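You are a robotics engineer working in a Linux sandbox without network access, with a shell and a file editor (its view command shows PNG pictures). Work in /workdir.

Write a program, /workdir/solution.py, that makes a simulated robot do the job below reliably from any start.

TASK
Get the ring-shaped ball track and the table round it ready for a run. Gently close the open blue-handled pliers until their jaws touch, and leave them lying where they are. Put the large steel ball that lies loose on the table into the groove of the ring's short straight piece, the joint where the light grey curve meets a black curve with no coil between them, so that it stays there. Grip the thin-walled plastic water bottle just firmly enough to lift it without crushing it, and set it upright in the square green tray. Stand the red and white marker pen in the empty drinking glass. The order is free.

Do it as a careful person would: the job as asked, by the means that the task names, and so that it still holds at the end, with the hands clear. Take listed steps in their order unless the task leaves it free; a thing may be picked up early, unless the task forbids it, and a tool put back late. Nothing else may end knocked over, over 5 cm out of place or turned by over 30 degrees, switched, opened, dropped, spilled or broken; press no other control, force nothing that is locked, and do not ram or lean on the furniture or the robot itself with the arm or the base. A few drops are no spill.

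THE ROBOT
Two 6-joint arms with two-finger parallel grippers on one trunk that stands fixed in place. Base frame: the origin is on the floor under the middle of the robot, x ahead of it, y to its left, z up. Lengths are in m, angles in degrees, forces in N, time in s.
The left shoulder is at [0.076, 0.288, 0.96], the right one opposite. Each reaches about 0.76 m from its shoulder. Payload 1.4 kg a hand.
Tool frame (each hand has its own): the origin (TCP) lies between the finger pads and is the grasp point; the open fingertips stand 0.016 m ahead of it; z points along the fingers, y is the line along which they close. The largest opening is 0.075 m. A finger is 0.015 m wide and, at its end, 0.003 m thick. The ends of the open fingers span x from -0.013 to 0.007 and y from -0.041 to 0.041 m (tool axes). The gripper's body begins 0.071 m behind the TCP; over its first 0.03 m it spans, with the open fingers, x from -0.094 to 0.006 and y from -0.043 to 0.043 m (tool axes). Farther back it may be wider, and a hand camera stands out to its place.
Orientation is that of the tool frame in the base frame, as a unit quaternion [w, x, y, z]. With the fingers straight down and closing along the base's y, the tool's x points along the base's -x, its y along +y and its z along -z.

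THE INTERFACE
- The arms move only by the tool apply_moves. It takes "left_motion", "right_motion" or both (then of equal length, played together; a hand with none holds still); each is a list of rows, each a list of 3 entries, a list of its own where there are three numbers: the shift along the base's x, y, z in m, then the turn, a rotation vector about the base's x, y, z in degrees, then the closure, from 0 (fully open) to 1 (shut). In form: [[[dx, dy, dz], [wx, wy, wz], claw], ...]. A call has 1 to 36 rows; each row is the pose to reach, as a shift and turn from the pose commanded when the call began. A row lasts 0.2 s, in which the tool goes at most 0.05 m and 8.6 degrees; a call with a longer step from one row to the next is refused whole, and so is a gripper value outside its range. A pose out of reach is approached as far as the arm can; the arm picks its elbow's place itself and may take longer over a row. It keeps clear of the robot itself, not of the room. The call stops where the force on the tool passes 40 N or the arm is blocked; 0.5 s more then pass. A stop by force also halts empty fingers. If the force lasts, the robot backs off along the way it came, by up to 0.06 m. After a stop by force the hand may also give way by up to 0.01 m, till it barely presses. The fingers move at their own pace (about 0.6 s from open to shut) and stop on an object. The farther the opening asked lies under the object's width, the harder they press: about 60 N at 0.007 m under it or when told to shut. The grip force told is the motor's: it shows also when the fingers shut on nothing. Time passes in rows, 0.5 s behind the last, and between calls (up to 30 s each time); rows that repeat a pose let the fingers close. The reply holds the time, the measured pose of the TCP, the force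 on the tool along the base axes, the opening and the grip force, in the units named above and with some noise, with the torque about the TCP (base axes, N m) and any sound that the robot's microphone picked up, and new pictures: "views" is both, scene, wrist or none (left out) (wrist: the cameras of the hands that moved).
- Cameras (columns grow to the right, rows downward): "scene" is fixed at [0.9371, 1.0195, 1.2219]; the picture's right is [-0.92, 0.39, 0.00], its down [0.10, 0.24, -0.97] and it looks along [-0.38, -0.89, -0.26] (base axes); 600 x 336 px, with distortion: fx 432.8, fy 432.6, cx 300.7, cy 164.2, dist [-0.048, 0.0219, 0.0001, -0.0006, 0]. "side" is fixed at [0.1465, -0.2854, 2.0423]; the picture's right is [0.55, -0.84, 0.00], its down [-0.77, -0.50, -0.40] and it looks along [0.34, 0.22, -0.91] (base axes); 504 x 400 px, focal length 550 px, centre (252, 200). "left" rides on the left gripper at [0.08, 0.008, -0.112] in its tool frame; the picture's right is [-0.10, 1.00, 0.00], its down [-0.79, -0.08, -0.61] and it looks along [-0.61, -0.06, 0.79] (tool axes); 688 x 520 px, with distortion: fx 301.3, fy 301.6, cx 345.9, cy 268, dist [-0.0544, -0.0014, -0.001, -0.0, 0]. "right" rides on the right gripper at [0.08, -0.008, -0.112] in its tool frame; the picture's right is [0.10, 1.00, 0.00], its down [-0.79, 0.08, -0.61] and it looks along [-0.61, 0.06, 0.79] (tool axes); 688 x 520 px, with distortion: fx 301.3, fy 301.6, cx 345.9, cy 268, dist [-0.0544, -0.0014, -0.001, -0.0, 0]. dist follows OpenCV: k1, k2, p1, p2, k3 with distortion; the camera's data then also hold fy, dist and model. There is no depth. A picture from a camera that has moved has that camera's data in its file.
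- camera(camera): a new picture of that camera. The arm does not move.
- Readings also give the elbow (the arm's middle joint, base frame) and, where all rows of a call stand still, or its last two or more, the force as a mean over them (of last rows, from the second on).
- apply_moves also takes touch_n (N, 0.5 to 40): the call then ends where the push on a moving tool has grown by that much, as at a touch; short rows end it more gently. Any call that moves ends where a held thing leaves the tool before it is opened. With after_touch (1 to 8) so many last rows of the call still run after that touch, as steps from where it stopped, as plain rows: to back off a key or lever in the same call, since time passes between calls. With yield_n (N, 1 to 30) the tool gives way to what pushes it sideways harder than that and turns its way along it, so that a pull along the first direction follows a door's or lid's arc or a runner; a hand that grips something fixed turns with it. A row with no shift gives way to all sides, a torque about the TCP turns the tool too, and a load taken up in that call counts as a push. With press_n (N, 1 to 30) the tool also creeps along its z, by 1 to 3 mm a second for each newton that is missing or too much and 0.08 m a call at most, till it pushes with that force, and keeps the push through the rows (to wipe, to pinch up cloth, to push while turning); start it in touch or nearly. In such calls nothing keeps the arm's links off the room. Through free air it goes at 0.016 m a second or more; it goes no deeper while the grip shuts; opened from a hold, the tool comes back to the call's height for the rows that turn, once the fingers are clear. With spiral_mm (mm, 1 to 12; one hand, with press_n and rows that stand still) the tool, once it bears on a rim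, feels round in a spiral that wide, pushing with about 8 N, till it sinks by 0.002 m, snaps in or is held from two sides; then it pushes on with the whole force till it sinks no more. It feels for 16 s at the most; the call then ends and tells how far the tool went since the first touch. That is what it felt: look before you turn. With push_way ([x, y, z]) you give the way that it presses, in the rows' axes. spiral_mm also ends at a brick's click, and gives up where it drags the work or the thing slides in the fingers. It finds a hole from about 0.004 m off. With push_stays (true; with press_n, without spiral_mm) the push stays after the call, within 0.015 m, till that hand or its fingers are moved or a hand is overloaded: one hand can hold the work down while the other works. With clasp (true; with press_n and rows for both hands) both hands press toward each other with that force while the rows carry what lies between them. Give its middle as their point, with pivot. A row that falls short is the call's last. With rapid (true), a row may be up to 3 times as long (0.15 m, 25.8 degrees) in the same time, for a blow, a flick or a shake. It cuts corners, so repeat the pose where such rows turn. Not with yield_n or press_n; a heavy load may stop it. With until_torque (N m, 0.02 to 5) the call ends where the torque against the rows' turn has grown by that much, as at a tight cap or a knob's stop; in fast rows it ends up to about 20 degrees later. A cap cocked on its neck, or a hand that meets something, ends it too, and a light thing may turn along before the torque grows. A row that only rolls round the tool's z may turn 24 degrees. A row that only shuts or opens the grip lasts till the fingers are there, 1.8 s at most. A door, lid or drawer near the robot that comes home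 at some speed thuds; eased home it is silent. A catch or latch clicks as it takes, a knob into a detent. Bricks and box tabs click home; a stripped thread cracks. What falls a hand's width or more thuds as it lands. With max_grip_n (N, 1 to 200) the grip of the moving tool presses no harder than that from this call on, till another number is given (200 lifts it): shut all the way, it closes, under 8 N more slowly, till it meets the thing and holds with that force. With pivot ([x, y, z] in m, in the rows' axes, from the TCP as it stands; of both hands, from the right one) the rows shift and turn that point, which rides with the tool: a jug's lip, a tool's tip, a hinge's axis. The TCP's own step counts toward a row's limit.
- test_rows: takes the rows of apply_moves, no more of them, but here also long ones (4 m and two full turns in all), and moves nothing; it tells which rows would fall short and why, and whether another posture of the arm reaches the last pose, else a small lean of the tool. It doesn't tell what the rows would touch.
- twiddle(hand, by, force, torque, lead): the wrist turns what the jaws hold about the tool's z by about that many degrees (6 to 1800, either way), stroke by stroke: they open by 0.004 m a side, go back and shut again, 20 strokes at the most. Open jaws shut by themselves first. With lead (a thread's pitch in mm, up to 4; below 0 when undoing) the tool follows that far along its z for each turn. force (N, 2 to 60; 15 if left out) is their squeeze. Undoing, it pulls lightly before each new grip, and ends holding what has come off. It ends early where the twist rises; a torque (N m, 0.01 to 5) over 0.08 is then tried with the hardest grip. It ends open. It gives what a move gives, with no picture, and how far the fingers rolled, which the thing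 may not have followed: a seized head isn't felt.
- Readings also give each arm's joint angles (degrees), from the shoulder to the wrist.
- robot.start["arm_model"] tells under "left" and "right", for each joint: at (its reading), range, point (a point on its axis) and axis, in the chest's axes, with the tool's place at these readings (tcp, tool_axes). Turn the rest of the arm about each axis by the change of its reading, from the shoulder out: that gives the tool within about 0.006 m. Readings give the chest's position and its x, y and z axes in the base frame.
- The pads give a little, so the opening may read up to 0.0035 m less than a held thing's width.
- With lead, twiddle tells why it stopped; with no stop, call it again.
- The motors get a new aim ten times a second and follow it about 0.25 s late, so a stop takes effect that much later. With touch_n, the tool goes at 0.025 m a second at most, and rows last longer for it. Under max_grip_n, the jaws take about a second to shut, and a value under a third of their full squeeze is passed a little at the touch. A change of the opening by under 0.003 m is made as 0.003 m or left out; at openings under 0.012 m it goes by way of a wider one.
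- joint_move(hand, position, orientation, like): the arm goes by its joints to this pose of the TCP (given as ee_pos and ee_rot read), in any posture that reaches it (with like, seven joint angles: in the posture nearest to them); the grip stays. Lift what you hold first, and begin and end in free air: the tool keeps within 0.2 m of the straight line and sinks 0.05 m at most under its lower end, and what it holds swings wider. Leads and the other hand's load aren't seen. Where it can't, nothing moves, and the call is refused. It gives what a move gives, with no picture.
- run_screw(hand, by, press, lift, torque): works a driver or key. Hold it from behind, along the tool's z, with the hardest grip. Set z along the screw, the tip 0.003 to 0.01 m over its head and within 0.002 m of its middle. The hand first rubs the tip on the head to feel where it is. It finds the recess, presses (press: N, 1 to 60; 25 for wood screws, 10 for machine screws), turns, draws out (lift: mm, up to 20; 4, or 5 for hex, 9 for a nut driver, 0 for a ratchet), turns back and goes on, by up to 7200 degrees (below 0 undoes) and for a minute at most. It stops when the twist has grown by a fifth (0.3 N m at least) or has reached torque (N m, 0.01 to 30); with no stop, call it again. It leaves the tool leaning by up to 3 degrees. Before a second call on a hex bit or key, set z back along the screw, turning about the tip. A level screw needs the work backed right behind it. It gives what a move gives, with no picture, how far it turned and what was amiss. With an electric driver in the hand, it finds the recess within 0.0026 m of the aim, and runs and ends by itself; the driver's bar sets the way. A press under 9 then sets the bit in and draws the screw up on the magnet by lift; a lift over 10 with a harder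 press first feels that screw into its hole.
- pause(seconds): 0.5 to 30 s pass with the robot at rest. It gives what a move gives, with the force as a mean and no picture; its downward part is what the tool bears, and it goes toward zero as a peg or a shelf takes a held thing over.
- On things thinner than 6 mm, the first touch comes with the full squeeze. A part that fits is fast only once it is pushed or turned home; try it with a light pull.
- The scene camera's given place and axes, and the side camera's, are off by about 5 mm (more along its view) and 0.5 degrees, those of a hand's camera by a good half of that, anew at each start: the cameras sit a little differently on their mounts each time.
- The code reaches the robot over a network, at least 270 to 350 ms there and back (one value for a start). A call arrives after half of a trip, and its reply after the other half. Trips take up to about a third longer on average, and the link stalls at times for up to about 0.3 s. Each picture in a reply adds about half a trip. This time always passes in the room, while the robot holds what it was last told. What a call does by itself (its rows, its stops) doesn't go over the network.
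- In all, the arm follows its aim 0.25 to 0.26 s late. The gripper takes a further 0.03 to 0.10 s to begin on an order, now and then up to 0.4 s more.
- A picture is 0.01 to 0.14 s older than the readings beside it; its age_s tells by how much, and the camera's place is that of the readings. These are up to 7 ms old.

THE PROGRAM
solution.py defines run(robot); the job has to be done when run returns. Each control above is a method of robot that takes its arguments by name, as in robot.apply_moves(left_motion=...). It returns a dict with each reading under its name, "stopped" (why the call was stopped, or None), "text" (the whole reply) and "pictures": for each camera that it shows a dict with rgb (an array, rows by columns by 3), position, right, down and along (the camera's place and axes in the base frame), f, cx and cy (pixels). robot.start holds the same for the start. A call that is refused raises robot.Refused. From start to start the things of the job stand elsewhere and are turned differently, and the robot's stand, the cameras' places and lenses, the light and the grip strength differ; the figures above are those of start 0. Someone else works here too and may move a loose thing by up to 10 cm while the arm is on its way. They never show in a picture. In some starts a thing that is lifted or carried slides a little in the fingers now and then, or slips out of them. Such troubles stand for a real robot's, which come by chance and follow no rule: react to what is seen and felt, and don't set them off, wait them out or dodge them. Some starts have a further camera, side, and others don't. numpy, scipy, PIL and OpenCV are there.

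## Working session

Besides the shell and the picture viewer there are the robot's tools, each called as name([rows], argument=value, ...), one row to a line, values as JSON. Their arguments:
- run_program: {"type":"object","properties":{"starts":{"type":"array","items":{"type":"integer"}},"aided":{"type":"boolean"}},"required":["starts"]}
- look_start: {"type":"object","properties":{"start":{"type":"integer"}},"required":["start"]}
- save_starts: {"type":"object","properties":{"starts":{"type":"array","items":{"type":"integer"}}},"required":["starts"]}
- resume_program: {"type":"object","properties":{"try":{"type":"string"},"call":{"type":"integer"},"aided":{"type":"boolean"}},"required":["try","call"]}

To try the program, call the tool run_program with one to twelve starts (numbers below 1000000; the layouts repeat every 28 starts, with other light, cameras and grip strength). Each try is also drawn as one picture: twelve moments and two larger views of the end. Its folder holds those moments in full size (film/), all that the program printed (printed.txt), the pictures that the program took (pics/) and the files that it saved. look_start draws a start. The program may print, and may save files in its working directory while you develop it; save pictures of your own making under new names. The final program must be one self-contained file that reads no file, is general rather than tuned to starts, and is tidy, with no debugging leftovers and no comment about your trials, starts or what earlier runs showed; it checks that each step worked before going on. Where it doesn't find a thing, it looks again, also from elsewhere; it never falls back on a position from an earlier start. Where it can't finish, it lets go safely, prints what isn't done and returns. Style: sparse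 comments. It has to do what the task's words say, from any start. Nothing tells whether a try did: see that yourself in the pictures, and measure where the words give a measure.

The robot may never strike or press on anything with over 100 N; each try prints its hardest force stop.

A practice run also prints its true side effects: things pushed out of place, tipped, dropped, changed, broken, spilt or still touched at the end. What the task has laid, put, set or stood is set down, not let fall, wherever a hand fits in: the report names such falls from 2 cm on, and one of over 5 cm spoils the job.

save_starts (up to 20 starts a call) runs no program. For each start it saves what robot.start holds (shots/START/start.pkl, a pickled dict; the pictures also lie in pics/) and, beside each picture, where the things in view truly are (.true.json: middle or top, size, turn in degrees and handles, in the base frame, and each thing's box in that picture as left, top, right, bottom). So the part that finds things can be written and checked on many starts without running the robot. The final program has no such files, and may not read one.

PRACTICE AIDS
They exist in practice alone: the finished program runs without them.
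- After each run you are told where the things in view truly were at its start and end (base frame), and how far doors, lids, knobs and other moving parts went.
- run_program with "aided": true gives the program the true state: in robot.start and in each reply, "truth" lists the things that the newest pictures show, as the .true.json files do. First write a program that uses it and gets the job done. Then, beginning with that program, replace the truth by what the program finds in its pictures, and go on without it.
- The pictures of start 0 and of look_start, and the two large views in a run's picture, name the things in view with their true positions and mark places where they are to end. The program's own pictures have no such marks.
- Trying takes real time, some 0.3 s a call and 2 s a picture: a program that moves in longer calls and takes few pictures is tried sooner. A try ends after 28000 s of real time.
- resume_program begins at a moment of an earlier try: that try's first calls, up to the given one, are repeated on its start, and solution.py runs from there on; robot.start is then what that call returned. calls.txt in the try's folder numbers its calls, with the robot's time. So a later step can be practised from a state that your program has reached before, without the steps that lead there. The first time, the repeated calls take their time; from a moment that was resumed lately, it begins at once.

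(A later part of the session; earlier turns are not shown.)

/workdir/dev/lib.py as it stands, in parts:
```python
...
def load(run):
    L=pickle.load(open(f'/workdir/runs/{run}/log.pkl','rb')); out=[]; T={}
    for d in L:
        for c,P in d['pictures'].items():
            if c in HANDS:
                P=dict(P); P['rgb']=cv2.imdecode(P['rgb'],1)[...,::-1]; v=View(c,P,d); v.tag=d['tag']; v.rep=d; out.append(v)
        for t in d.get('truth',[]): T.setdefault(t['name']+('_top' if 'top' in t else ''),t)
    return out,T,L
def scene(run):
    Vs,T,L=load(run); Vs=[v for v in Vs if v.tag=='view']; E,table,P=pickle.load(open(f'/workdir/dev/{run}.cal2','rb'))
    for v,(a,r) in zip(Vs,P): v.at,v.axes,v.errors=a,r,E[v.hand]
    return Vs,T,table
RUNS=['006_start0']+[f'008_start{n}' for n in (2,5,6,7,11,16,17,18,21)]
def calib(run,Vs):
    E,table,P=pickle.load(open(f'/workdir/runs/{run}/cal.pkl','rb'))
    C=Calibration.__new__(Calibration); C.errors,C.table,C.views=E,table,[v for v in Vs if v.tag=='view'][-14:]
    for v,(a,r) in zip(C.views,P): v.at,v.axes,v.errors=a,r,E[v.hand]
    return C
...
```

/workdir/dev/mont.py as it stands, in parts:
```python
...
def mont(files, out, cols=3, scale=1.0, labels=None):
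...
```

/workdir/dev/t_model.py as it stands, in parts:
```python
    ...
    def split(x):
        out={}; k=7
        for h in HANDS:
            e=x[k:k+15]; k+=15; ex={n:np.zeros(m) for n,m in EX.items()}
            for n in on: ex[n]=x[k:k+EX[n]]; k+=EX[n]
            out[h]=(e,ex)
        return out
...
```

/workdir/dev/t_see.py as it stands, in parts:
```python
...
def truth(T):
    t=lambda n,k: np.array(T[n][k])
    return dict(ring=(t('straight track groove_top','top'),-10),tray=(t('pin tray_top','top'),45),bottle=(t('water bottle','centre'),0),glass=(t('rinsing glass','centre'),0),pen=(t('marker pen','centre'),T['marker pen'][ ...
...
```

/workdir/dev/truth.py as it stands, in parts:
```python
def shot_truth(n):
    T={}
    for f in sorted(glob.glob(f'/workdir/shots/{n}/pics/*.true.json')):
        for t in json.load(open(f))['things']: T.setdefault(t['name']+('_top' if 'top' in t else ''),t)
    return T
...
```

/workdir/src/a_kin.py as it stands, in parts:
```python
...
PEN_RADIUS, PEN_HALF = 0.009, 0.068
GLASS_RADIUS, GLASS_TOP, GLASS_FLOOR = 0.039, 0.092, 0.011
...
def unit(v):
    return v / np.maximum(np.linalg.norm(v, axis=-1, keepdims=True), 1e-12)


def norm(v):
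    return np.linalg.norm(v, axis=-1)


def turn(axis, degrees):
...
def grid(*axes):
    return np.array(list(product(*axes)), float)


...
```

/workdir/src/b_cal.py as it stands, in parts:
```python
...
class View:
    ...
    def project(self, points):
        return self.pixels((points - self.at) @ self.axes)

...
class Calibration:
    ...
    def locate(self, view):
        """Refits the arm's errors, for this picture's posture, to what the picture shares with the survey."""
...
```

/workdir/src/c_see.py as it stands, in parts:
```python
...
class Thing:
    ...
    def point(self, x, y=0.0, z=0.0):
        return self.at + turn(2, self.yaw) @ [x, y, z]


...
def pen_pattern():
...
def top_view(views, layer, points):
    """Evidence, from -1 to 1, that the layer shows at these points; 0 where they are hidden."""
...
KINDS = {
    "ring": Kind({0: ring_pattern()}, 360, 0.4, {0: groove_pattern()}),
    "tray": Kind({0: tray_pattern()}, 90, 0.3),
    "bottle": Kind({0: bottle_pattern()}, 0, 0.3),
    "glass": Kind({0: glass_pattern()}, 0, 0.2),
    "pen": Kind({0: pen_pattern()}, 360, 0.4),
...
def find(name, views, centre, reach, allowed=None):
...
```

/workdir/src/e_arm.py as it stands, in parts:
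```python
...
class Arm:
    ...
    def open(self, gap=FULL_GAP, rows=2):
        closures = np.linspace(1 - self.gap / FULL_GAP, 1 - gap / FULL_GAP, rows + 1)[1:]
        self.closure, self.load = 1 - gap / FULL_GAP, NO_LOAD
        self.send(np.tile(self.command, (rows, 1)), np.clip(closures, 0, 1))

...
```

```bash
cd /workdir; cat dev/lib.py dev/mock.py dev/truth.py dev/ed.py dev/calls.py; cat /tmp/v.py
```

```text
import sys,glob,pickle,json,time,os
sys.path.insert(0,'/workdir/dev')
from mont import mont
for _f in sorted(glob.glob('/workdir/src/*.py')): exec(compile(open(_f).read(),_f,'exec'))
np.set_printoptions(precision=4,suppress=True,linewidth=170)
def load(run):
    L=pickle.load(open(f'/workdir/runs/{run}/log.pkl','rb')); out=[]; T={}
    for d in L:
        for c,P in d['pictures'].items():
            if c in HANDS:
                P=dict(P); P['rgb']=cv2.imdecode(P['rgb'],1)[...,::-1]; v=View(c,P,d); v.tag=d['tag']; v.rep=d; out.append(v)
        for t in d.get('truth',[]): T.setdefault(t['name']+('_top' if 'top' in t else ''),t)
    return out,T,L
def scene(run):
    Vs,T,L=load(run); Vs=[v for v in Vs if v.tag=='view']; E,table,P=pickle.load(open(f'/workdir/dev/{run}.cal2','rb'))
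    for v,(a,r) in zip(Vs,P): v.at,v.axes,v.errors=a,r,E[v.hand]
    return Vs,T,table
RUNS=['006_start0']+[f'008_start{n}' for n in (2,5,6,7,11,16,17,18,21)]
def calib(run,Vs):
    E,table,P=pickle.load(open(f'/workdir/runs/{run}/cal.pkl','rb'))
    C=Calibration.__new__(Calibration); C.errors,C.table,C.views=E,table,[v for v in Vs if v.tag=='view'][-14:]
    for v,(a,r) in zip(C.views,P): v.at,v.axes,v.errors=a,r,E[v.hand]
    return C
def draw(v,pts,im=None,col=(0,0,255),s=1):
    im=cv2.resize(v.rgb[...,::-1],None,fx=s,fy=s,interpolation=cv2.INTER_CUBIC) if im is None else im
    for u in v.project(np.array(pts)): 
        if u[0]>-900: cv2.circle(im,tuple(np.round((u+.5)*s-.5).astype(int)),1,col,-1)
    return im
# kinematic mock: perfect arms, perception replaced by truth. usage: mock.py tasks starts...
exec(open('/workdir/dev/lib.py').read()); exec(open('/workdir/dev/truth.py').read())
import types
class Mock:
    class Refused(Exception): pass
    def __init__(s,n):
        s.start=pickle.load(open(f'/workdir/shots/{n}/start.pkl','rb')); s.st={k:v for k,v in s.start.items() if k!='pictures'}
        s.st.update(stopped=None); s.q={h:from_reading(h,s.st[h+'_joint angles']) for h in HANDS}; s.n=0; s.rows=0; s.width=0; s.trace=[]
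    def rep(s):
        s.n+=1
        for h in HANDS: s.st[h+'_joint angles']=to_reading(h,s.q[h]); s.st[h+'_ee_pos']=forward(h,s.q[h])[0].tolist()
        return dict(s.st,pictures={})
    def joint_move(s,hand,position,orientation,like): s.q[hand]=from_reading(hand,like); return s.rep()
    def pause(s,seconds): return s.rep()
    def camera(s,camera): return dict(pictures={camera:s.start['pictures'][camera]})
    def apply_moves(s,**k):
        for h in HANDS:
            rows=k.get(h+'_motion')
            if not rows: continue
            assert 1<=len(rows)<=36,len(rows)
            p0,r0=forward(h,s.q[h]); pl,rl=p0,r0
            for d,w,c in rows:
                p,r=p0+d,rotmat(np.radians(w))@r0
                assert norm(p-pl)<=.05 and np.degrees(norm(rotvec(r@rl.T)))<=8.6 and 0<=c<=1,(p-pl,np.degrees(norm(rotvec(r@rl.T))),c)
                pl,rl=p,r; q=inverse(h,p,r); s.rows+=1
                if slack(q)<-2: print('   ROW SHORT',q)
                if np.isfinite(q).all(): s.q[h]=q
                s.trace.append((h,s.q[h]))
            s.st[h+'_finger_gap']=max(FULL_GAP*(1-c),s.width if c==1 else 0)
        return s.rep()
centre_on_lid=lambda arm,b: np.zeros(3)
def mockjob(n):
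    m=Mock(n); job=Job(m); job.calibration=types.SimpleNamespace(table=.75,errors={h:ARM_USUAL for h in HANDS},locate=lambda v:None)
    job.things=true_things(shot_truth(n)); job.confirm=lambda name,views,p,r:(p,r)
    for a in job.arms.values(): a.park()
    return m,job
if __name__=='__main__':
  for n in map(int,sys.argv[2:] or range(28)):
    m,job=mockjob(n)
    for name,task,w in (('pliers',close_pliers,.036),('ball',seat_ball,.018),('pen',stand_pen,.018),('bottle',move_bottle,.064)):
        if name not in sys.argv[1] and sys.argv[1]!='all': continue
        t=time.time(); m.width=w; c=m.n; rows=m.rows
        try:
            task(job); res='ok'
            if name=='bottle': job.things['bottle']=Thing(job.things['tray'].at)
            for a in job.arms.values(): a.park()
        except Failed as e:
            res='FAILED '+str(e)
            for a in job.arms.values(): a.load=NO_LOAD; m.q[a.hand]=a.command=mirrored(a.hand,PARK); job.reading=m.rep()
        print(n,name,res,'calls',m.n-c,'rows',m.rows-rows,'%.1fs'%(time.time()-t),flush=True)
def shot_truth(n):
    T={}
    for f in sorted(glob.glob(f'/workdir/shots/{n}/pics/*.true.json')):
        for t in json.load(open(f))['things']: T.setdefault(t['name']+('_top' if 'top' in t else ''),t)
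    return T
def true_things(T,table=.75):
    def xy(n,k): return np.r_[T[n][k][:2],table]
    out={}
    def put(name,f):
        try: out[name]=f()
        except KeyError: pass
    put('ring',lambda:Thing(xy('straight track groove_top','top'),T['straight track groove_top']['yaw']))
    put('tray',lambda:Thing(xy('pin tray_top','top'),T['pin tray_top']['yaw']))
    put('bottle',lambda:Thing(xy('water bottle','centre')))
    put('glass',lambda:Thing(xy('rinsing glass','centre')))
    put('pen',lambda:Thing(xy('marker pen','centre'),T['marker pen']['yaw']))
    put('pliers',lambda:Thing(xy('pliers handle','pivot'),-32.5,opening=T['pliers handle']['now']))
    put('ball',lambda:Thing(xy('large steel ball','centre')))
    return out
def sub(f,a,b):
    p='/workdir/src/'+f; s=open(p).read(); assert s.count(a)==1,(f,s.count(a),a[:60]); open(p,'w').write(s.replace(a,b))
def redef(f,name,new):
    import re
    p='/workdir/src/'+f; s=open(p).read(); m=re.search(r'^( *)def '+name+r'\(',s,re.M); ind=m.group(1)
    e=re.compile(r'\n+(?= {0,%d}\S)'%len(ind)).search(s,s.index('\n',m.end())); end=e.start() if e else len(s.rstrip())
    open(p,'w').write(s[:m.start()]+new.strip('\n')+s[end:])
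exec(open('/workdir/dev/lib.py').read())
L=pickle.load(open(f'/workdir/runs/{sys.argv[1]}/log.pkl','rb'))
a,b=int(sys.argv[2]),int(sys.argv[3]); h=None; names=sys.argv[4:]
for k,d in enumerate(L):
    A=d['args']; h=next((x for x in HANDS if x+'_motion' in A),A.get('hand',A.get('camera',h)))
    if not a<=k<b or h is None or d['call']=='pause': continue
    rows=A.get(h+'_motion',[]); tr=[t for t in d.get('truth',[]) if any(t['name'].startswith(n) for n in names)]
    print(k,d['call'][:5],h[0],'t%.0f'%d.get('time',0),len(rows) or '',np.round(np.array(rows[-1][0])*1e3,1) if rows else '','p',np.round(np.array(d[h+'_ee_pos'])*1e3,1),'g%.1f/%.0f'%(d[h+'_finger_gap']*1e3,d[h+'_grip_force']),'F',np.round(d[h+'_wrist_force']).astype(int),d.get('stopped') or '',[(t.get('centre',t.get('top')),t.get('now',t.get('tilt',t.get('yaw')))) for t in tr] or '', 'SOUND' if 'heard' in d.get('text','') or 'sound' in d.get('text','') else '')
exec(open('/workdir/dev/lib.py').read())
Vs,T,L=load(sys.argv[1]); V=[v for v in Vs if v.tag not in('view','round','start')]
mont([v.rgb[...,::-1].copy() for v in V],'/tmp/m.png',4,.6,[f'{k} {v.tag} {v.hand}' for k,v in enumerate(V)])
```

View /workdir/start0/pics/000_side.png

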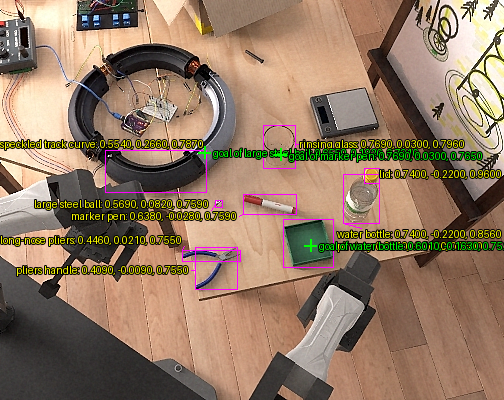

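```bash
cd /workdir; OMP_NUM_THREADS=1 python3 /tmp/v.py 012_start2; cat dev/mont.py; ls runs/012_start2 runs/012_start2/film; cat runs/012_start2/printed.txt
```

```text
import sys, cv2, numpy as np
def mont(files, out, cols=3, scale=1.0, labels=None):
    ims=[cv2.imread(f) if isinstance(f,str) else f for f in files]
    ims=[cv2.resize(i,None,fx=scale,fy=scale,interpolation=cv2.INTER_AREA if scale<1 else cv2.INTER_CUBIC) for i in ims]
    h=max(i.shape[0] for i in ims); w=max(i.shape[1] for i in ims)
    rows=(len(ims)+cols-1)//cols
    M=np.zeros((rows*h,cols*w,3),np.uint8)
    for k,i in enumerate(ims):
        r,c=divmod(k,cols); M[r*h:r*h+i.shape[0],c*w:c*w+i.shape[1]]=i
        l=labels[k] if labels else (files[k][-28:] if isinstance(files[k],str) else str(k))
        cv2.putText(M,l,(c*w+3,r*h+14),0,0.45,(0,0,0),3);cv2.putText(M,l,(c*w+3,r*h+14),0,0.45,(0,255,255),1)
    cv2.imwrite(out,M)
if __name__=='__main__':
    mont(sys.argv[4:],sys.argv[1],int(sys.argv[2]),float(sys.argv[3]))
runs/012_start2:
cal.pkl
calls.txt
film
film.png
log.pkl
pics
printed.txt
solution.py

runs/012_start2/film:
00_0s.png
01_24s.png
02_48s.png
03_80s.png
04_104s.png
05_142s.png
06_185s.png
07_232s.png
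08_292s.png
09_382s.png
10_476s.png
11_593s.png
support 1391 table 0.7494
{'ring': 0.67, 'tray': 0.59, 'bottle': 0.68, 'glass': 0.83, 'pen': 0.76, 'pliers': 0.77, 'ball': 0.84}
close_pliers ok 74 94
seat_ball ok 97 138
   bottle plan right 0.36 [0.    0.    0.112] [ 0.85286853  0.49240388 -0.17364818]
   lid off [-0.0135064  -0.00555645  0.        ] -0.014377437159443542
move_bottle ok 141 183
   pen plan right 1.0 0.108 0.0 -10.0 2.02
stand_pen ok 188 239
{'ring': 0.71, 'tray': 0.38, 'bottle': 0.54, 'glass': 0.69, 'pen': 0.42, 'pliers': 0.62}
```

View /tmp/m.png

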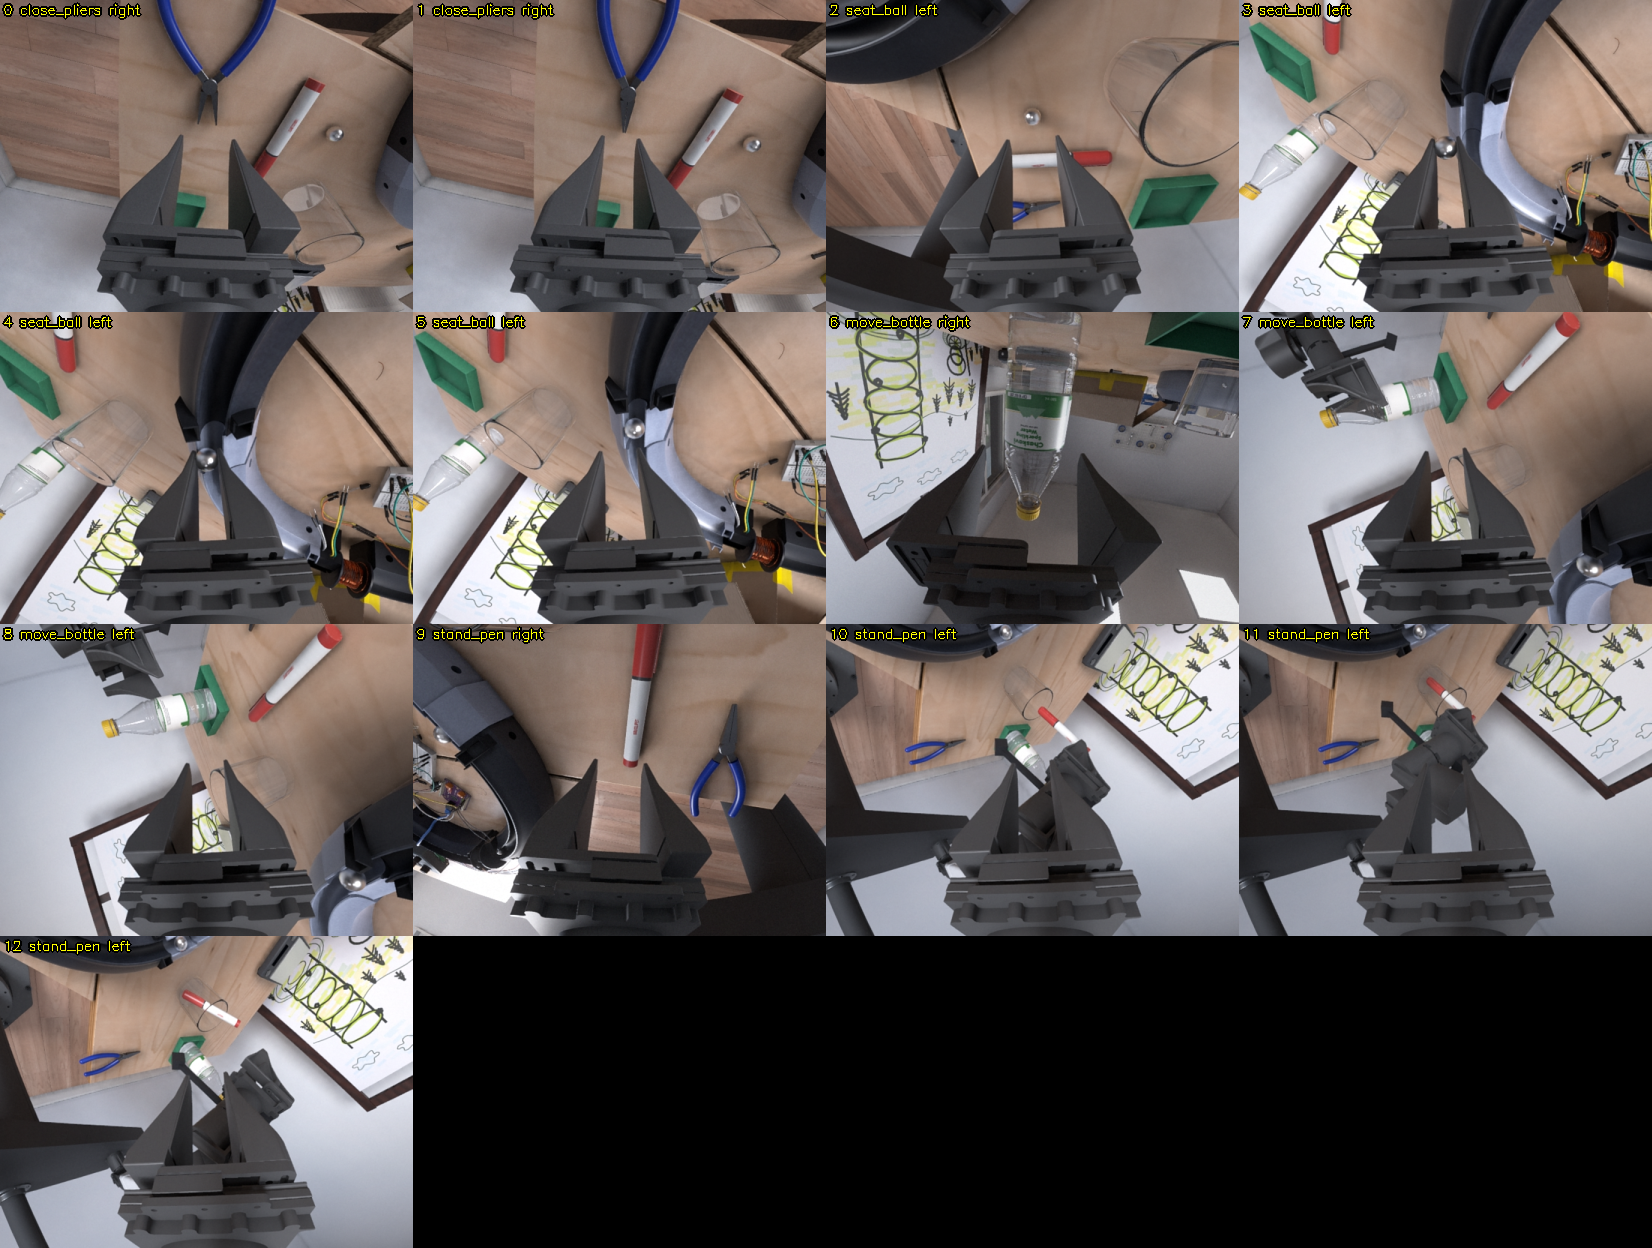

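```bash
cd /workdir; cat > /tmp/a.py <<'E'
exec(open('/workdir/dev/lib.py').read())
out={}
for run in ('012_start2','012_start4','012_start5'):
    Vs,T,L=load(run); C=calib(run,Vs)
    V=[v for v in Vs if v.tag not in('view','start')]
    for v in V: C.locate(v); v.cache={}
    R=[v for v in V if v.tag=='round']
    th={n:find(n,R[:4],np.array([.6,0,C.table]),.33) for n in KINDS}
    th2={n:find(n,R[4:],np.array([.6,0,C.table]),.33) for n in KINDS}
    out[run]=dict(V=[(v.at,v.axes,v.errors,v.support) for v in V],th={k:t and vars(t) for k,t in th.items()},th2={k:t and vars(t) for k,t in th2.items()})
    print(run,[(v.tag[:6],v.hand[0],int(v.support)) for v in V])
    print({k:t and round(t.score,2) for k,t in th2.items()})
pickle.dump(out,open('/workdir/dev/012.loc','wb'))
E
OMP_NUM_THREADS=1 python3 /tmp/a.py
cat >> dev/lib.py <<'E'
def located(run):
    Vs,T,L=load(run); C=calib(run,Vs); V=[v for v in Vs if v.tag not in('view','start')]; o=pickle.load(open('/workdir/dev/012.loc','rb'))[run]
    for v,p in zip(V,o['V']): v.at,v.axes,v.errors,v.support=p
    f=lambda d:{k:Thing(**t) for k,t in d.items() if t}
    return V,C,f(o['th']),f(o['th2']),T,L
def crop(v,point,half=.03,size=200):
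    u=v.project(np.array([point]))[0]; s=half*v.focal[0]/norm(point-v.at)
    M=np.array([[2*s/size,0,u[0]-s],[0,2*s/size,u[1]-s]])
    return cv2.warpAffine(v.rgb[...,::-1],M,(size,size),flags=cv2.INTER_CUBIC|cv2.WARP_INVERSE_MAP)
E
cat > /tmp/b.py <<'E'
exec(open('/workdir/dev/lib.py').read())
ims=[];lab=[]
for run in ('012_start2','012_start4','012_start5'):
    V,C,th,th2,T,L=located(run); R=[v for v in V if v.tag=='round']; B=[v for v in V if v.tag=='seat_ball']
    for v in R+[B[-1]]:
        ims.append(crop(v,th['ring'].point(0,.002,.059),size=180)); lab.append(f'{run[-1]} {v.hand[0]} {norm(th["ring"].at-v.at):.2f}')
mont(ims,'/tmp/m.png',9,1,lab)
E
OMP_NUM_THREADS=1 python3 /tmp/b.py
```

```text
012_start2 [('round', 'l', 1265), ('round', 'l', 1987), ('round', 'r', 557), ('round', 'r', 1121), ('close_', 'r', 499), ('close_', 'r', 445), ('seat_b', 'l', 57), ('seat_b', 'l', 377), ('seat_b', 'l', 361), ('seat_b', 'l', 397), ('move_b', 'r', 993), ('move_b', 'l', 137), ('move_b', 'l', 134), ('stand_', 'r', 57), ('stand_', 'l', 1011), ('stand_', 'l', 978), ('stand_', 'l', 999), ('round', 'l', 1135), ('round', 'l', 1710), ('round', 'r', 496), ('round', 'r', 1013)]
{'ring': 0.71, 'tray': 0.38, 'bottle': 0.54, 'glass': 0.69, 'pen': 0.42, 'pliers': 0.62, 'ball': None}
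012_start4 [('round', 'l', 954), ('round', 'l', 1698), ('round', 'r', 603), ('round', 'r', 972), ('close_', 'r', 414), ('close_', 'r', 317), ('seat_b', 'l', 174), ('seat_b', 'l', 412), ('seat_b', 'l', 309), ('seat_b', 'l', 362), ('move_b', 'r', 598), ('move_b', 'l', 416), ('move_b', 'l', 456), ('stand_', 'r', 145), ('stand_', 'l', 1145), ('stand_', 'l', 1250), ('stand_', 'l', 992), ('round', 'l', 930), ('round', 'l', 1291), ('round', 'r', 451), ('round', 'r', 966)]
{'ring': 0.86, 'tray': 0.39, 'bottle': 0.75, 'glass': 0.71, 'pen': 0.53, 'pliers': 0.64, 'ball': 0.65}
012_start5 [('round', 'l', 1230), ('round', 'l', 1645), ('round', 'r', 732), ('round', 'r', 895), ('close_', 'r', 177), ('seat_b', 'l', 168), ('seat_b', 'l', 480), ('seat_b', 'l', 361), ('seat_b', 'l', 473), ('move_b', 'r', 736), ('stand_', 'r', 135), ('stand_', 'l', 527), ('stand_', 'l', 506), ('stand_', 'l', 558), ('round', 'l', 1022), ('round', 'l', 1528), ('round', 'r', 673), ('round', 'r', 1119)]
{'ring': 0.79, 'tray': 0.61, 'bottle': 0.64, 'glass': 0.72, 'pen': None, 'pliers': 0.77, 'ball': 0.75}
```

View /tmp/m.png

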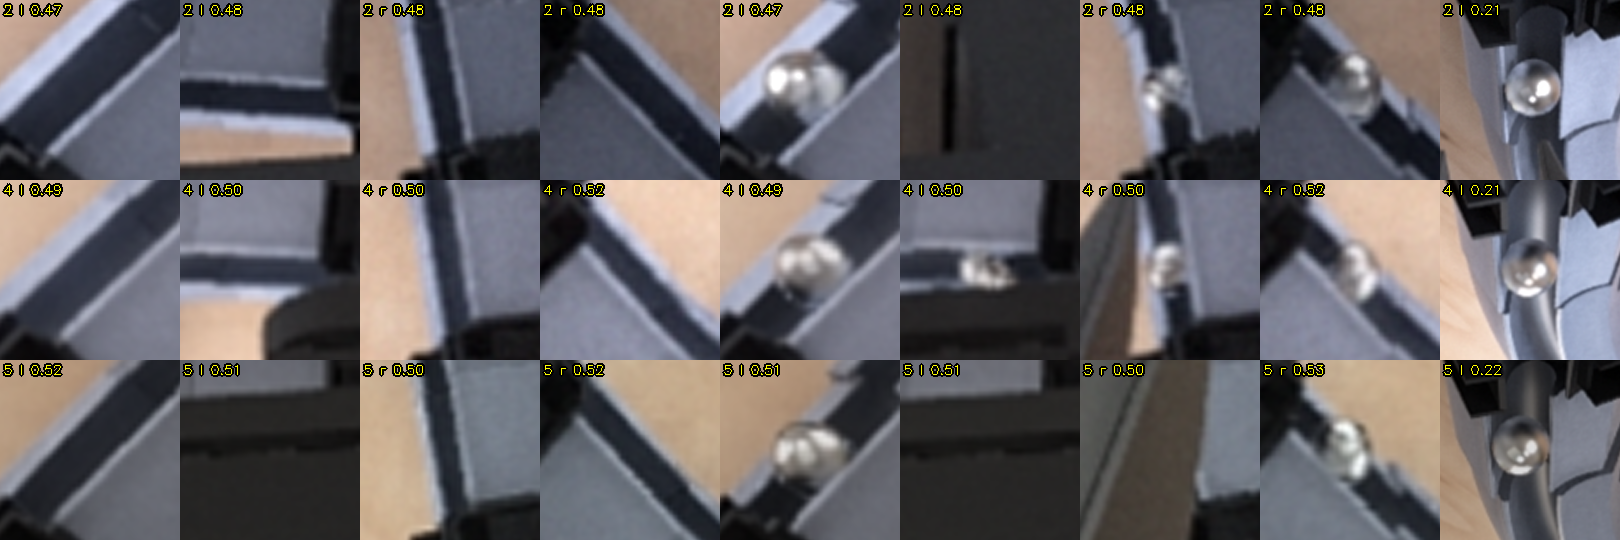

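```bash
cd /workdir; python3 - <<'E'
import json,glob
exec(open('dev/truth.py').read())
T=shot_truth(2)
for k,t in T.items(): print(k,{a:b for a,b in t.items() if a not in('name','box')})
print(json.load(open('shots/2/pics/'+sorted(f.split('/')[-1] for f in glob.glob('shots/2/pics/*.true.json'))[0])).keys())
import pickle
L=pickle.load(open('runs/012_start2/log.pkl','rb'))
for t in L[-3]['truth']: print({a:b for a,b in t.items() if a!='box'})
E
```

```text
pliers handle {'centre': [0.339, -0.009, 0.755], 'moves': 'turns', 'axis': [0.0, 0.0, 1.0], 'pivot': [0.386, -0.007, 0.755], 'now': 25.0, 'shut_open': [0.0, 30.0]}
large steel ball {'centre': [0.5, 0.095, 0.759], 'size': [0.018, 0.018, 0.018], 'yaw': -144.0, 'tilt': 0, 'foot_top_z': [0.75, 0.768]}
straight track groove_top {'top': [0.584, 0.192, 0.791], 'size': [0.04, 0.017], 'yaw': -10.0}
water bottle {'centre': [0.668, -0.209, 0.856], 'size': [0.064, 0.064, 0.213], 'yaw': -46.0, 'tilt': 0, 'foot_top_z': [0.75, 0.963]}
pin tray_top {'top': [0.53, -0.163, 0.752], 'size': [0.094, 0.094], 'yaw': -135.0}
marker pen {'centre': [0.474, 0.036, 0.759], 'size': [0.135, 0.02, 0.018], 'yaw': -46.0, 'tilt': 0, 'foot_top_z': [0.75, 0.768]}
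rinsing glass {'centre': [0.598, 0.04, 0.796], 'size': [0.08, 0.078, 0.092], 'yaw': -179.0, 'tilt': 0, 'foot_top_z': [0.75, 0.842]}
steel ball {'centre': [0.443, 0.376, 0.798], 'size': [0.014, 0.014, 0.014], 'yaw': -135.0, 'tilt': 0, 'foot_top_z': [0.791, 0.805]}
speckled track curve {'centre': [0.483, 0.266, 0.787], 'size': [0.108, 0.252, 0.074], 'yaw': -135.0, 'tilt': 0, 'foot_top_z': [0.75, 0.824]}
taped coil {'centre': [0.446, 0.4, 0.789], 'size': [0.073, 0.054, 0.079], 'yaw': -98.0, 'tilt': 0, 'foot_top_z': [0.75, 0.829]}
coil lead {'centre': [0.412, 0.424, 0.796], 'corners': [[0.443, 0.419, 0.826], [0.443, 0.419, 0.826], [0.392, 0.426, 0.752], [0.392, 0.426, 0.752]], 'top_z': 0.827}
sensor wire {'centre': [0.51, 0.366, 0.791], 'corners': [[0.545, 0.372, 0.776], [0.545, 0.372, 0.776], [0.468, 0.365, 0.796], [0.468, 0.365, 0.796]], 'top_z': 0.796}
jumper wire {'centre': [0.586, 0.385, 0.796], 'corners': [[0.626, 0.338, 0.773], [0.626, 0.338, 0.773], [0.547, 0.413, 0.795], [0.543, 0.399, 0.785]], 'top_z': 0.807}
pin tray {'centre': [0.53, -0.163, 0.76], 'size': [0.1, 0.1, 0.02], 'yaw': -135.0, 'tilt': 0, 'foot_top_z': [0.75, 0.77]}
dict_keys(['time_s', 'things'])
{'name': 'pliers handle', 'centre': [0.339, 0.004, 0.755], 'moves': 'turns', 'axis': [0.0, 0.0, 1.0], 'pivot': [0.385, -0.005, 0.755], 'now': -0.0, 'shut_open': [0.0, 30.0]}
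{'name': 'large steel ball', 'centre': [0.581, 0.191, 0.809], 'size': [0.018, 0.018, 0.018], 'yaw': -20.0, 'tilt': 61, 'foot_top_z': [0.797, 0.822]}
{'name': 'straight track groove', 'top': [0.584, 0.189, 0.791], 'size': [0.04, 0.017], 'yaw': -9.0}
{'name': 'water bottle', 'centre': [0.532, -0.165, 0.858], 'size': [0.064, 0.064, 0.213], 'yaw': -37.0, 'tilt': 0, 'foot_top_z': [0.752, 0.965]}
{'name': 'pin tray', 'top': [0.53, -0.163, 0.752], 'size': [0.094, 0.094], 'yaw': -135.0}
{'name': 'marker pen', 'centre': [0.61, 0.037, 0.822], 'size': [0.135, 0.02, 0.018], 'yaw': 144.0, 'tilt': 56, 'foot_top_z': [0.761, 0.883]}
{'name': 'rinsing glass', 'centre': [0.597, 0.04, 0.796], 'size': [0.08, 0.078, 0.092], 'yaw': -179.0, 'tilt': 0, 'foot_top_z': [0.75, 0.842]}
{'name': 'lid', 'centre': [0.532, -0.165, 0.962], 'size': [0.032, 0.032, 0.013], 'yaw': -37.0, 'tilt': 0, 'foot_top_z': [0.955, 0.968]}
{'name': 'coil lead', 'centre': [0.412, 0.424, 0.796], 'corners': [[0.443, 0.419, 0.826], [0.443, 0.419, 0.826], [0.392, 0.426, 0.752], [0.392, 0.426, 0.752]], 'top_z': 0.827}
{'name': 'steel ball', 'centre': [0.443, 0.376, 0.798], 'size': [0.014, 0.014, 0.014], 'yaw': -135.0, 'tilt': 0, 'foot_top_z': [0.791, 0.805]}
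{'name': 'taped coil', 'centre': [0.446, 0.4, 0.789], 'size': [0.073, 0.054, 0.079], 'yaw': -98.0, 'tilt': 0, 'foot_top_z': [0.75, 0.829]}
{'name': 'pin tray', 'centre': [0.53, -0.163, 0.76], 'size': [0.1, 0.1, 0.02], 'yaw': -135.0, 'tilt': 0, 'foot_top_z': [0.75, 0.77]}
{'name': 'long-nose pliers', 'centre': [0.368, 0.021, 0.755], 'size': [0.14, 0.04, 0.014], 'yaw': -33.0, 'tilt': 0, 'foot_top_z': [0.748, 0.762]}
{'name': 'speckled track curve', 'centre': [0.483, 0.266, 0.787], 'size': [0.108, 0.252, 0.074], 'yaw': -135.0, 'tilt': 0, 'foot_top_z': [0.75, 0.824]}
{'name': 'straight track piece', 'centre': [0.583, 0.184, 0.781], 'size': [0.043, 0.058, 0.063], 'yaw': -9.0, 'tilt': 0, 'foot_top_z': [0.75, 0.813]}
{'name': 'charcoal track curve', 'centre': [0.525, 0.519, 0.783], 'size': [0.26, 0.113, 0.067], 'yaw': -135.0, 'tilt': 0, 'foot_top_z': [0.75, 0.817]}
```

View /workdir/runs/012_start2/film.png

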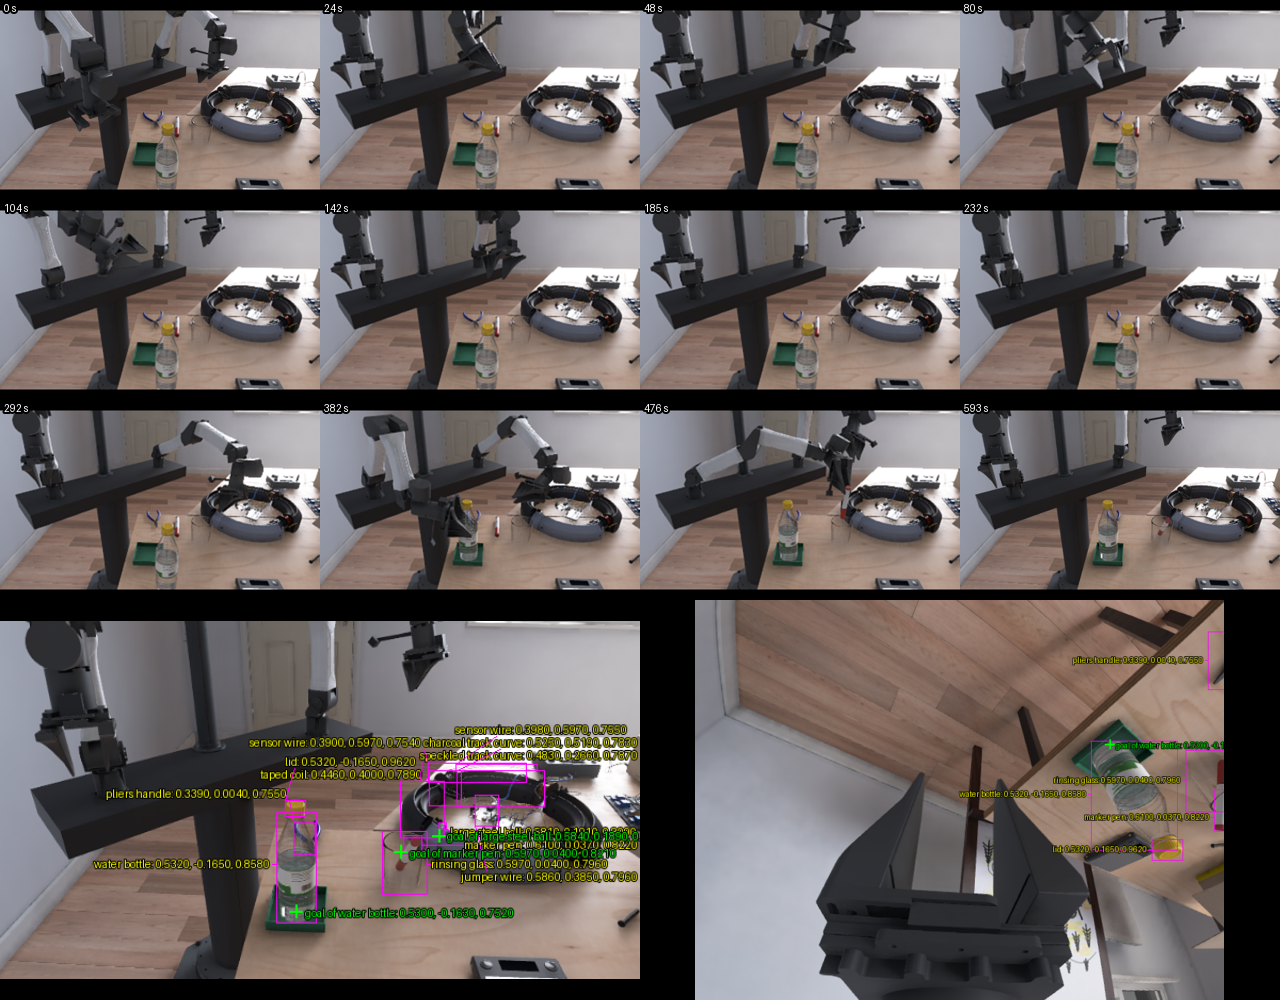

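```bash
cd /workdir; cat runs/012_start5/printed.txt; OMP_NUM_THREADS=1 python3 - <<'E'
import pickle
L=pickle.load(open('runs/012_start5/log.pkl','rb'))
k=[i for i,d in enumerate(L) if d['tag']=='move_bottle']; print(k[0],k[-1])
import subprocess
print(subprocess.run(f'python3 dev/calls.py 012_start5 {k[-1]-16} {k[-1]+1} water',shell=True,capture_output=True,text=True).stdout)
print(L[k[-1]-6]['text'][:900])
E
```

```text
support 1247 table 0.7474
{'ring': 0.8, 'tray': 0.6, 'bottle': 0.65, 'glass': 0.8, 'pen': 0.71, 'pliers': 0.77, 'ball': 0.77}
close_pliers FAILED the pliers is not where it was 76 81
seat_ball ok 88 130
   bottle plan right 0.36 [0.    0.    0.112] [ 0.75440651  0.63302222 -0.17364818]
   lid off [-0.01117319 -0.00684194  0.        ] -0.012833423961861132
move_bottle FAILED the right arm stopped: stopped in row 8 (right hand): the held thing left the tool; the commanded pose is now the measured one 133 151
   pen plan right -1.0 0.108 0.0 -10.0 2.02
stand_pen ok 157 208
{'ring': 0.79, 'tray': 0.61, 'bottle': 0.64, 'glass': 0.72, 'pliers': 0.77}
133 156
141 apply r t323 5 [16.7 14.3  1.1] p [761.5 -95.8 862.1] g75.0/0 F [-8 -2  2]  [([0.753, -0.1, 0.856], 0)] 
143 apply r t326 2 [-2.4  0.4 -6.3] p [760.3 -93.6 858.7] g75.0/0 F [4 0 1]  [([0.753, -0.1, 0.856], 0)] 
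145 apply r t328 3 [ 2.7 -3.8 13.2] p [760.6 -95.6 858.7] g75.0/0 F [ 4  0 -1]  [([0.753, -0.1, 0.856], 0)] 
147 apply r t332 4 [0. 0. 0.] p [760.6 -96.5 858.2] g61.7/10 F [-1  0  0]  [([0.753, -0.099, 0.857], 0)] 
148 apply r t334 4 [0. 0. 0.] p [760.6 -96.5 858.2] g61.7/9 F [-1  0  0]  [([0.753, -0.099, 0.857], 0)] 
149 apply r t337 12 [ 7.8  2.  35.6] p [761.3 -96.7 860.3] g61.7/10 F [ 9  1 -5]  [([0.753, -0.099, 0.857], 0)] 
150 apply r t340 9 [-1.6 -0.5 42.3] p [766.4 -94.7 922. ] g48.3/0 F [7 2 0] stopped in row 8 (right hand): the held thing left the tool; the commanded pose is now the measured one [([0.75, -0.098, 0.857], 0)] 
151 apply l t342 2 [0. 0. 0.] p [ 318.1  393.  1032.3] g74.8/0 F [0 0 1]  [([0.752, -0.1, 0.857], 2)] 
152 apply r t343 2 [0. 0. 0.] p [766.4 -94.2 922.2] g75.0/0 F [-2 -1  0]  [([0.75, -0.098, 0.856], 0)] 
153 apply r t346 12 [-51.8 -49.3 -39.5] p [ 713.1 -141.3  871.9] g75.0/0 F [ 7  2 -2]  [([0.75, -0.098, 0.856], 0)] 
154 joint l t347   p [ 317.9  392.9 1032.2] g74.8/0 F [-2  0 -1]  [([0.75, -0.098, 0.856], 0)] 
155 apply r t353 24 [-402.1 -250.4  141.8] p [ 316.6 -393.  1023.2] g75.0/0 F [2 0 1]  [([0.75, -0.098, 0.856], 0)] 
156 joint r t354   p [ 316.7 -393.4 1030.7] g75.0/0 F [-4  3 -5]  [([0.75, -0.098, 0.856], 0)] 

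time: 339.8
left_ee_pos: [0.3181, 0.393, 1.0323]
left_ee_rot: [0.107, -0.173, 0.979, 0.017]
left_wrist_force: [0.0, -0.4, 0.1]
left_wrist_torque: [-0.01, -0.03, -0.03]
left_finger_gap: 0.0269
left_grip_force: 0.0
left_joint angles: [-19.9, -0.3, 0.0, 92.0, 75.9, 89.8, 0.2]
left_elbow: [0.0779, 0.306, 1.2242]
right_ee_pos: [0.7664, -0.0947, 0.922]
right_ee_rot: [0.63, -0.26, 0.7, 0.215]
right_wrist_force: [7.0, 2.5, 0.3]
right_wrist_torque: [-0.03, 0.11, -0.11]
right_finger_gap: 0.0483
right_grip_force: 0.0
right_joint angles: [10.2, 71.4, 0.0, 43.7, -17.5, 61.2, -5.3]
right_elbow: [0.326, -0.252, 1.044]
right joints allow a turn about the tool's z of: [120.0, -110.0]
chest position: [-0.0001, -0.0001, 0.96]
chest axes: [[1.0, 0.0, 0.0], [0.0, 1.0, 0.0], [0.0, 0.0, 1.0]]
stopped in row 8 (right hand): the held thing left the tool; the commanded pose is now the measured one
```

```bash
cd /workdir; cat > /tmp/b.py <<'E'
exec(open('/workdir/dev/lib.py').read())
def seated_ball(views, ring):
    """How clearly something bright breaks the dark band of the straight piece's groove."""
    spots = grid(np.arange(-0.018, 0.0181, 0.002), (-0.002, 0, 0.002, 0.004), [0.06])
    probes = grid((-0.017, -0.014, -0.003, 0.003, 0.014, 0.017), [0], [0])
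    points = ring.at + (spots[:, None] + probes) @ turn(2, ring.yaw).T
    before, middle, behind = top_view(views, black, points.astype(np.float32)).reshape(-1, 3, 2).mean(2).T
    s=(np.minimum(before, behind) - middle)/2
    return s.max(),spots[s.argmax()]
def pen_scores(views, middles, axes):
    pattern = [part for part in pen_pattern() if part[0] is red]
    scores=0
    for layer,_,weight,points in pattern:
        total=count=0
        for view in views:
            side = unit(np.cross(axes, middles - view.at))
            px=view.project(middles[:,None]+points[:,:1]*axes[:,None]+points[:,1:]*side[:,None]).astype(np.float32)
            seen = cv2.remap(view.layer(unhidden), px, None, cv2.INTER_NEAREST)
            total = total + seen * (2 * cv2.remap(view.layer(layer), px, None, cv2.INTER_LINEAR) - 1); count=count+seen
        scores=scores+weight*(total/(np.maximum(count,1)+.05*(len(views)-1))).mean(1)
    return scores/sum(abs(p[2]) for p in pattern)
def standing(views,glass):
    disc=grid(*[np.linspace(-.03,.03,11)]*2,[0]); disc=disc[norm(disc)<.031]
    foot=np.repeat(disc,len(disc),0)+glass.point(0,0,GLASS_FLOOR+.004); rim=np.tile(disc,(len(disc),1))+glass.point(0,0,GLASS_TOP)
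    ax=unit(rim-foot); mid=foot+PEN_HALF*ax
    s=np.r_[pen_scores(views,mid,ax),pen_scores(views,mid,-ax)]; k=s.argmax()%len(ax)
    return round(s.max(),2),mid[k],ax[k]
for run in ('012_start2','012_start4','012_start5'):
    V,C,th,th2,T,L=located(run); R=[v for v in V if v.tag=='round']; B=[v for v in V if v.tag=='seat_ball']
    print(run,'ball',seated_ball(R[:4],th['ring']),seated_ball(R[4:],th2['ring']),seated_ball(B[-1:],th['ring']),[round(seated_ball([v],th2['ring'])[0],2) for v in R])
    t=time.time(); print('  pen',standing(R[:4],th['glass'])[0],standing(R[4:],th2['glass']),time.time()-t,[(t['centre'],t['tilt']) for t in L[-3]['truth'] if t['name']=='marker pen'][:1])
    W=[v for v in V if v.tag=='move_bottle']
    print('  tray',[(lambda t:t and (round(t.score,2),round(norm(t.at-th['tray'].at),4),(t.yaw-th['tray'].yaw+45)%90-45))(find('tray',vs,th['tray'].at,.12)) for vs in [[v] for v in W[1:]]+[R[4:]]])
for run in RUNS:
    Vs,T,table=scene(run); R=[Vs[k] for k in (1,5,8,12)]; m=np.array([.6,0,table]); print(run,round(seated_ball(R,find('ring',R,m,.33))[0],2),standing(R,find('glass',R,m,.33))[0])
E
OMP_NUM_THREADS=1 python3 /tmp/b.py
```

```text
012_start2 ball (np.float32(0.30997345), array([-0.006,  0.   ,  0.06 ])) (np.float32(0.9523809), array([-0.   ,  0.004,  0.06 ])) (np.float32(1.0), array([-0.002,  0.004,  0.06 ])) [np.float32(0.22), np.float32(0.0), np.float32(0.31), np.float32(0.15), np.float32(1.0), np.float32(0.0), np.float32(1.0), np.float32(1.0)]
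  pen 0.0 (np.float64(0.59), array([0.6143, 0.0371, 0.8209]), array([ 0.4531, -0.3236,  0.8307])) 0.8241088390350342 [([0.61, 0.037, 0.822], 56)]
  tray [(0.46, np.float64(0.0025), -1.0), None, (0.39, np.float64(0.0013), -1.0)]
012_start4 ball (np.float32(0.10655021), array([-0.002, -0.002,  0.06 ])) (np.float32(0.9518087), array([0.002, 0.   , 0.06 ])) (np.float32(0.39319795), array([0.008, 0.   , 0.06 ])) [np.float32(0.15), np.float32(0.0), np.float32(0.13), np.float32(0.16), np.float32(1.0), np.float32(0.0), np.float32(1.0), np.float32(1.0)]
  pen 0.0 (np.float64(0.65), array([0.6805, 0.0436, 0.8157]), array([ 0.6101, -0.122 ,  0.7829])) 0.690232515335083 [([0.677, 0.048, 0.822], 57)]
  tray [(0.35, np.float64(0.007), 1.0), (0.38, np.float64(0.0354), -7.5), (0.39, np.float64(0.0025), 0.0)]
012_start5 ball (np.float32(0.13302104), array([-0.002, -0.002,  0.06 ])) (np.float32(0.9302325), array([-0.002, -0.002,  0.06 ])) (np.float32(0.6315048), array([0.006, 0.002, 0.06 ])) [np.float32(0.13), np.float32(0.0), np.float32(0.27), np.float32(0.24), np.float32(1.0), np.float32(0.0), np.float32(0.0), np.float32(1.0)]
  pen 0.01 (np.float64(0.64), array([0.6933, 0.0648, 0.8172]), array([0.3139, 0.5023, 0.8057])) 0.658623218536377 [([0.692, 0.065, 0.822], 55)]
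  tray [(0.61, np.float64(0.0), 0.0)]
006_start0 0.07 0.01
008_start2 0.47 0.0
008_start5 0.09 0.0
008_start6 0.05 0.0
008_start7 0.06 0.0
008_start11 0.04 0.01
008_start16 0.02 0.0
008_start17 0.09 0.0
008_start18 0.12 0.0
008_start21 0.08 0.0
```

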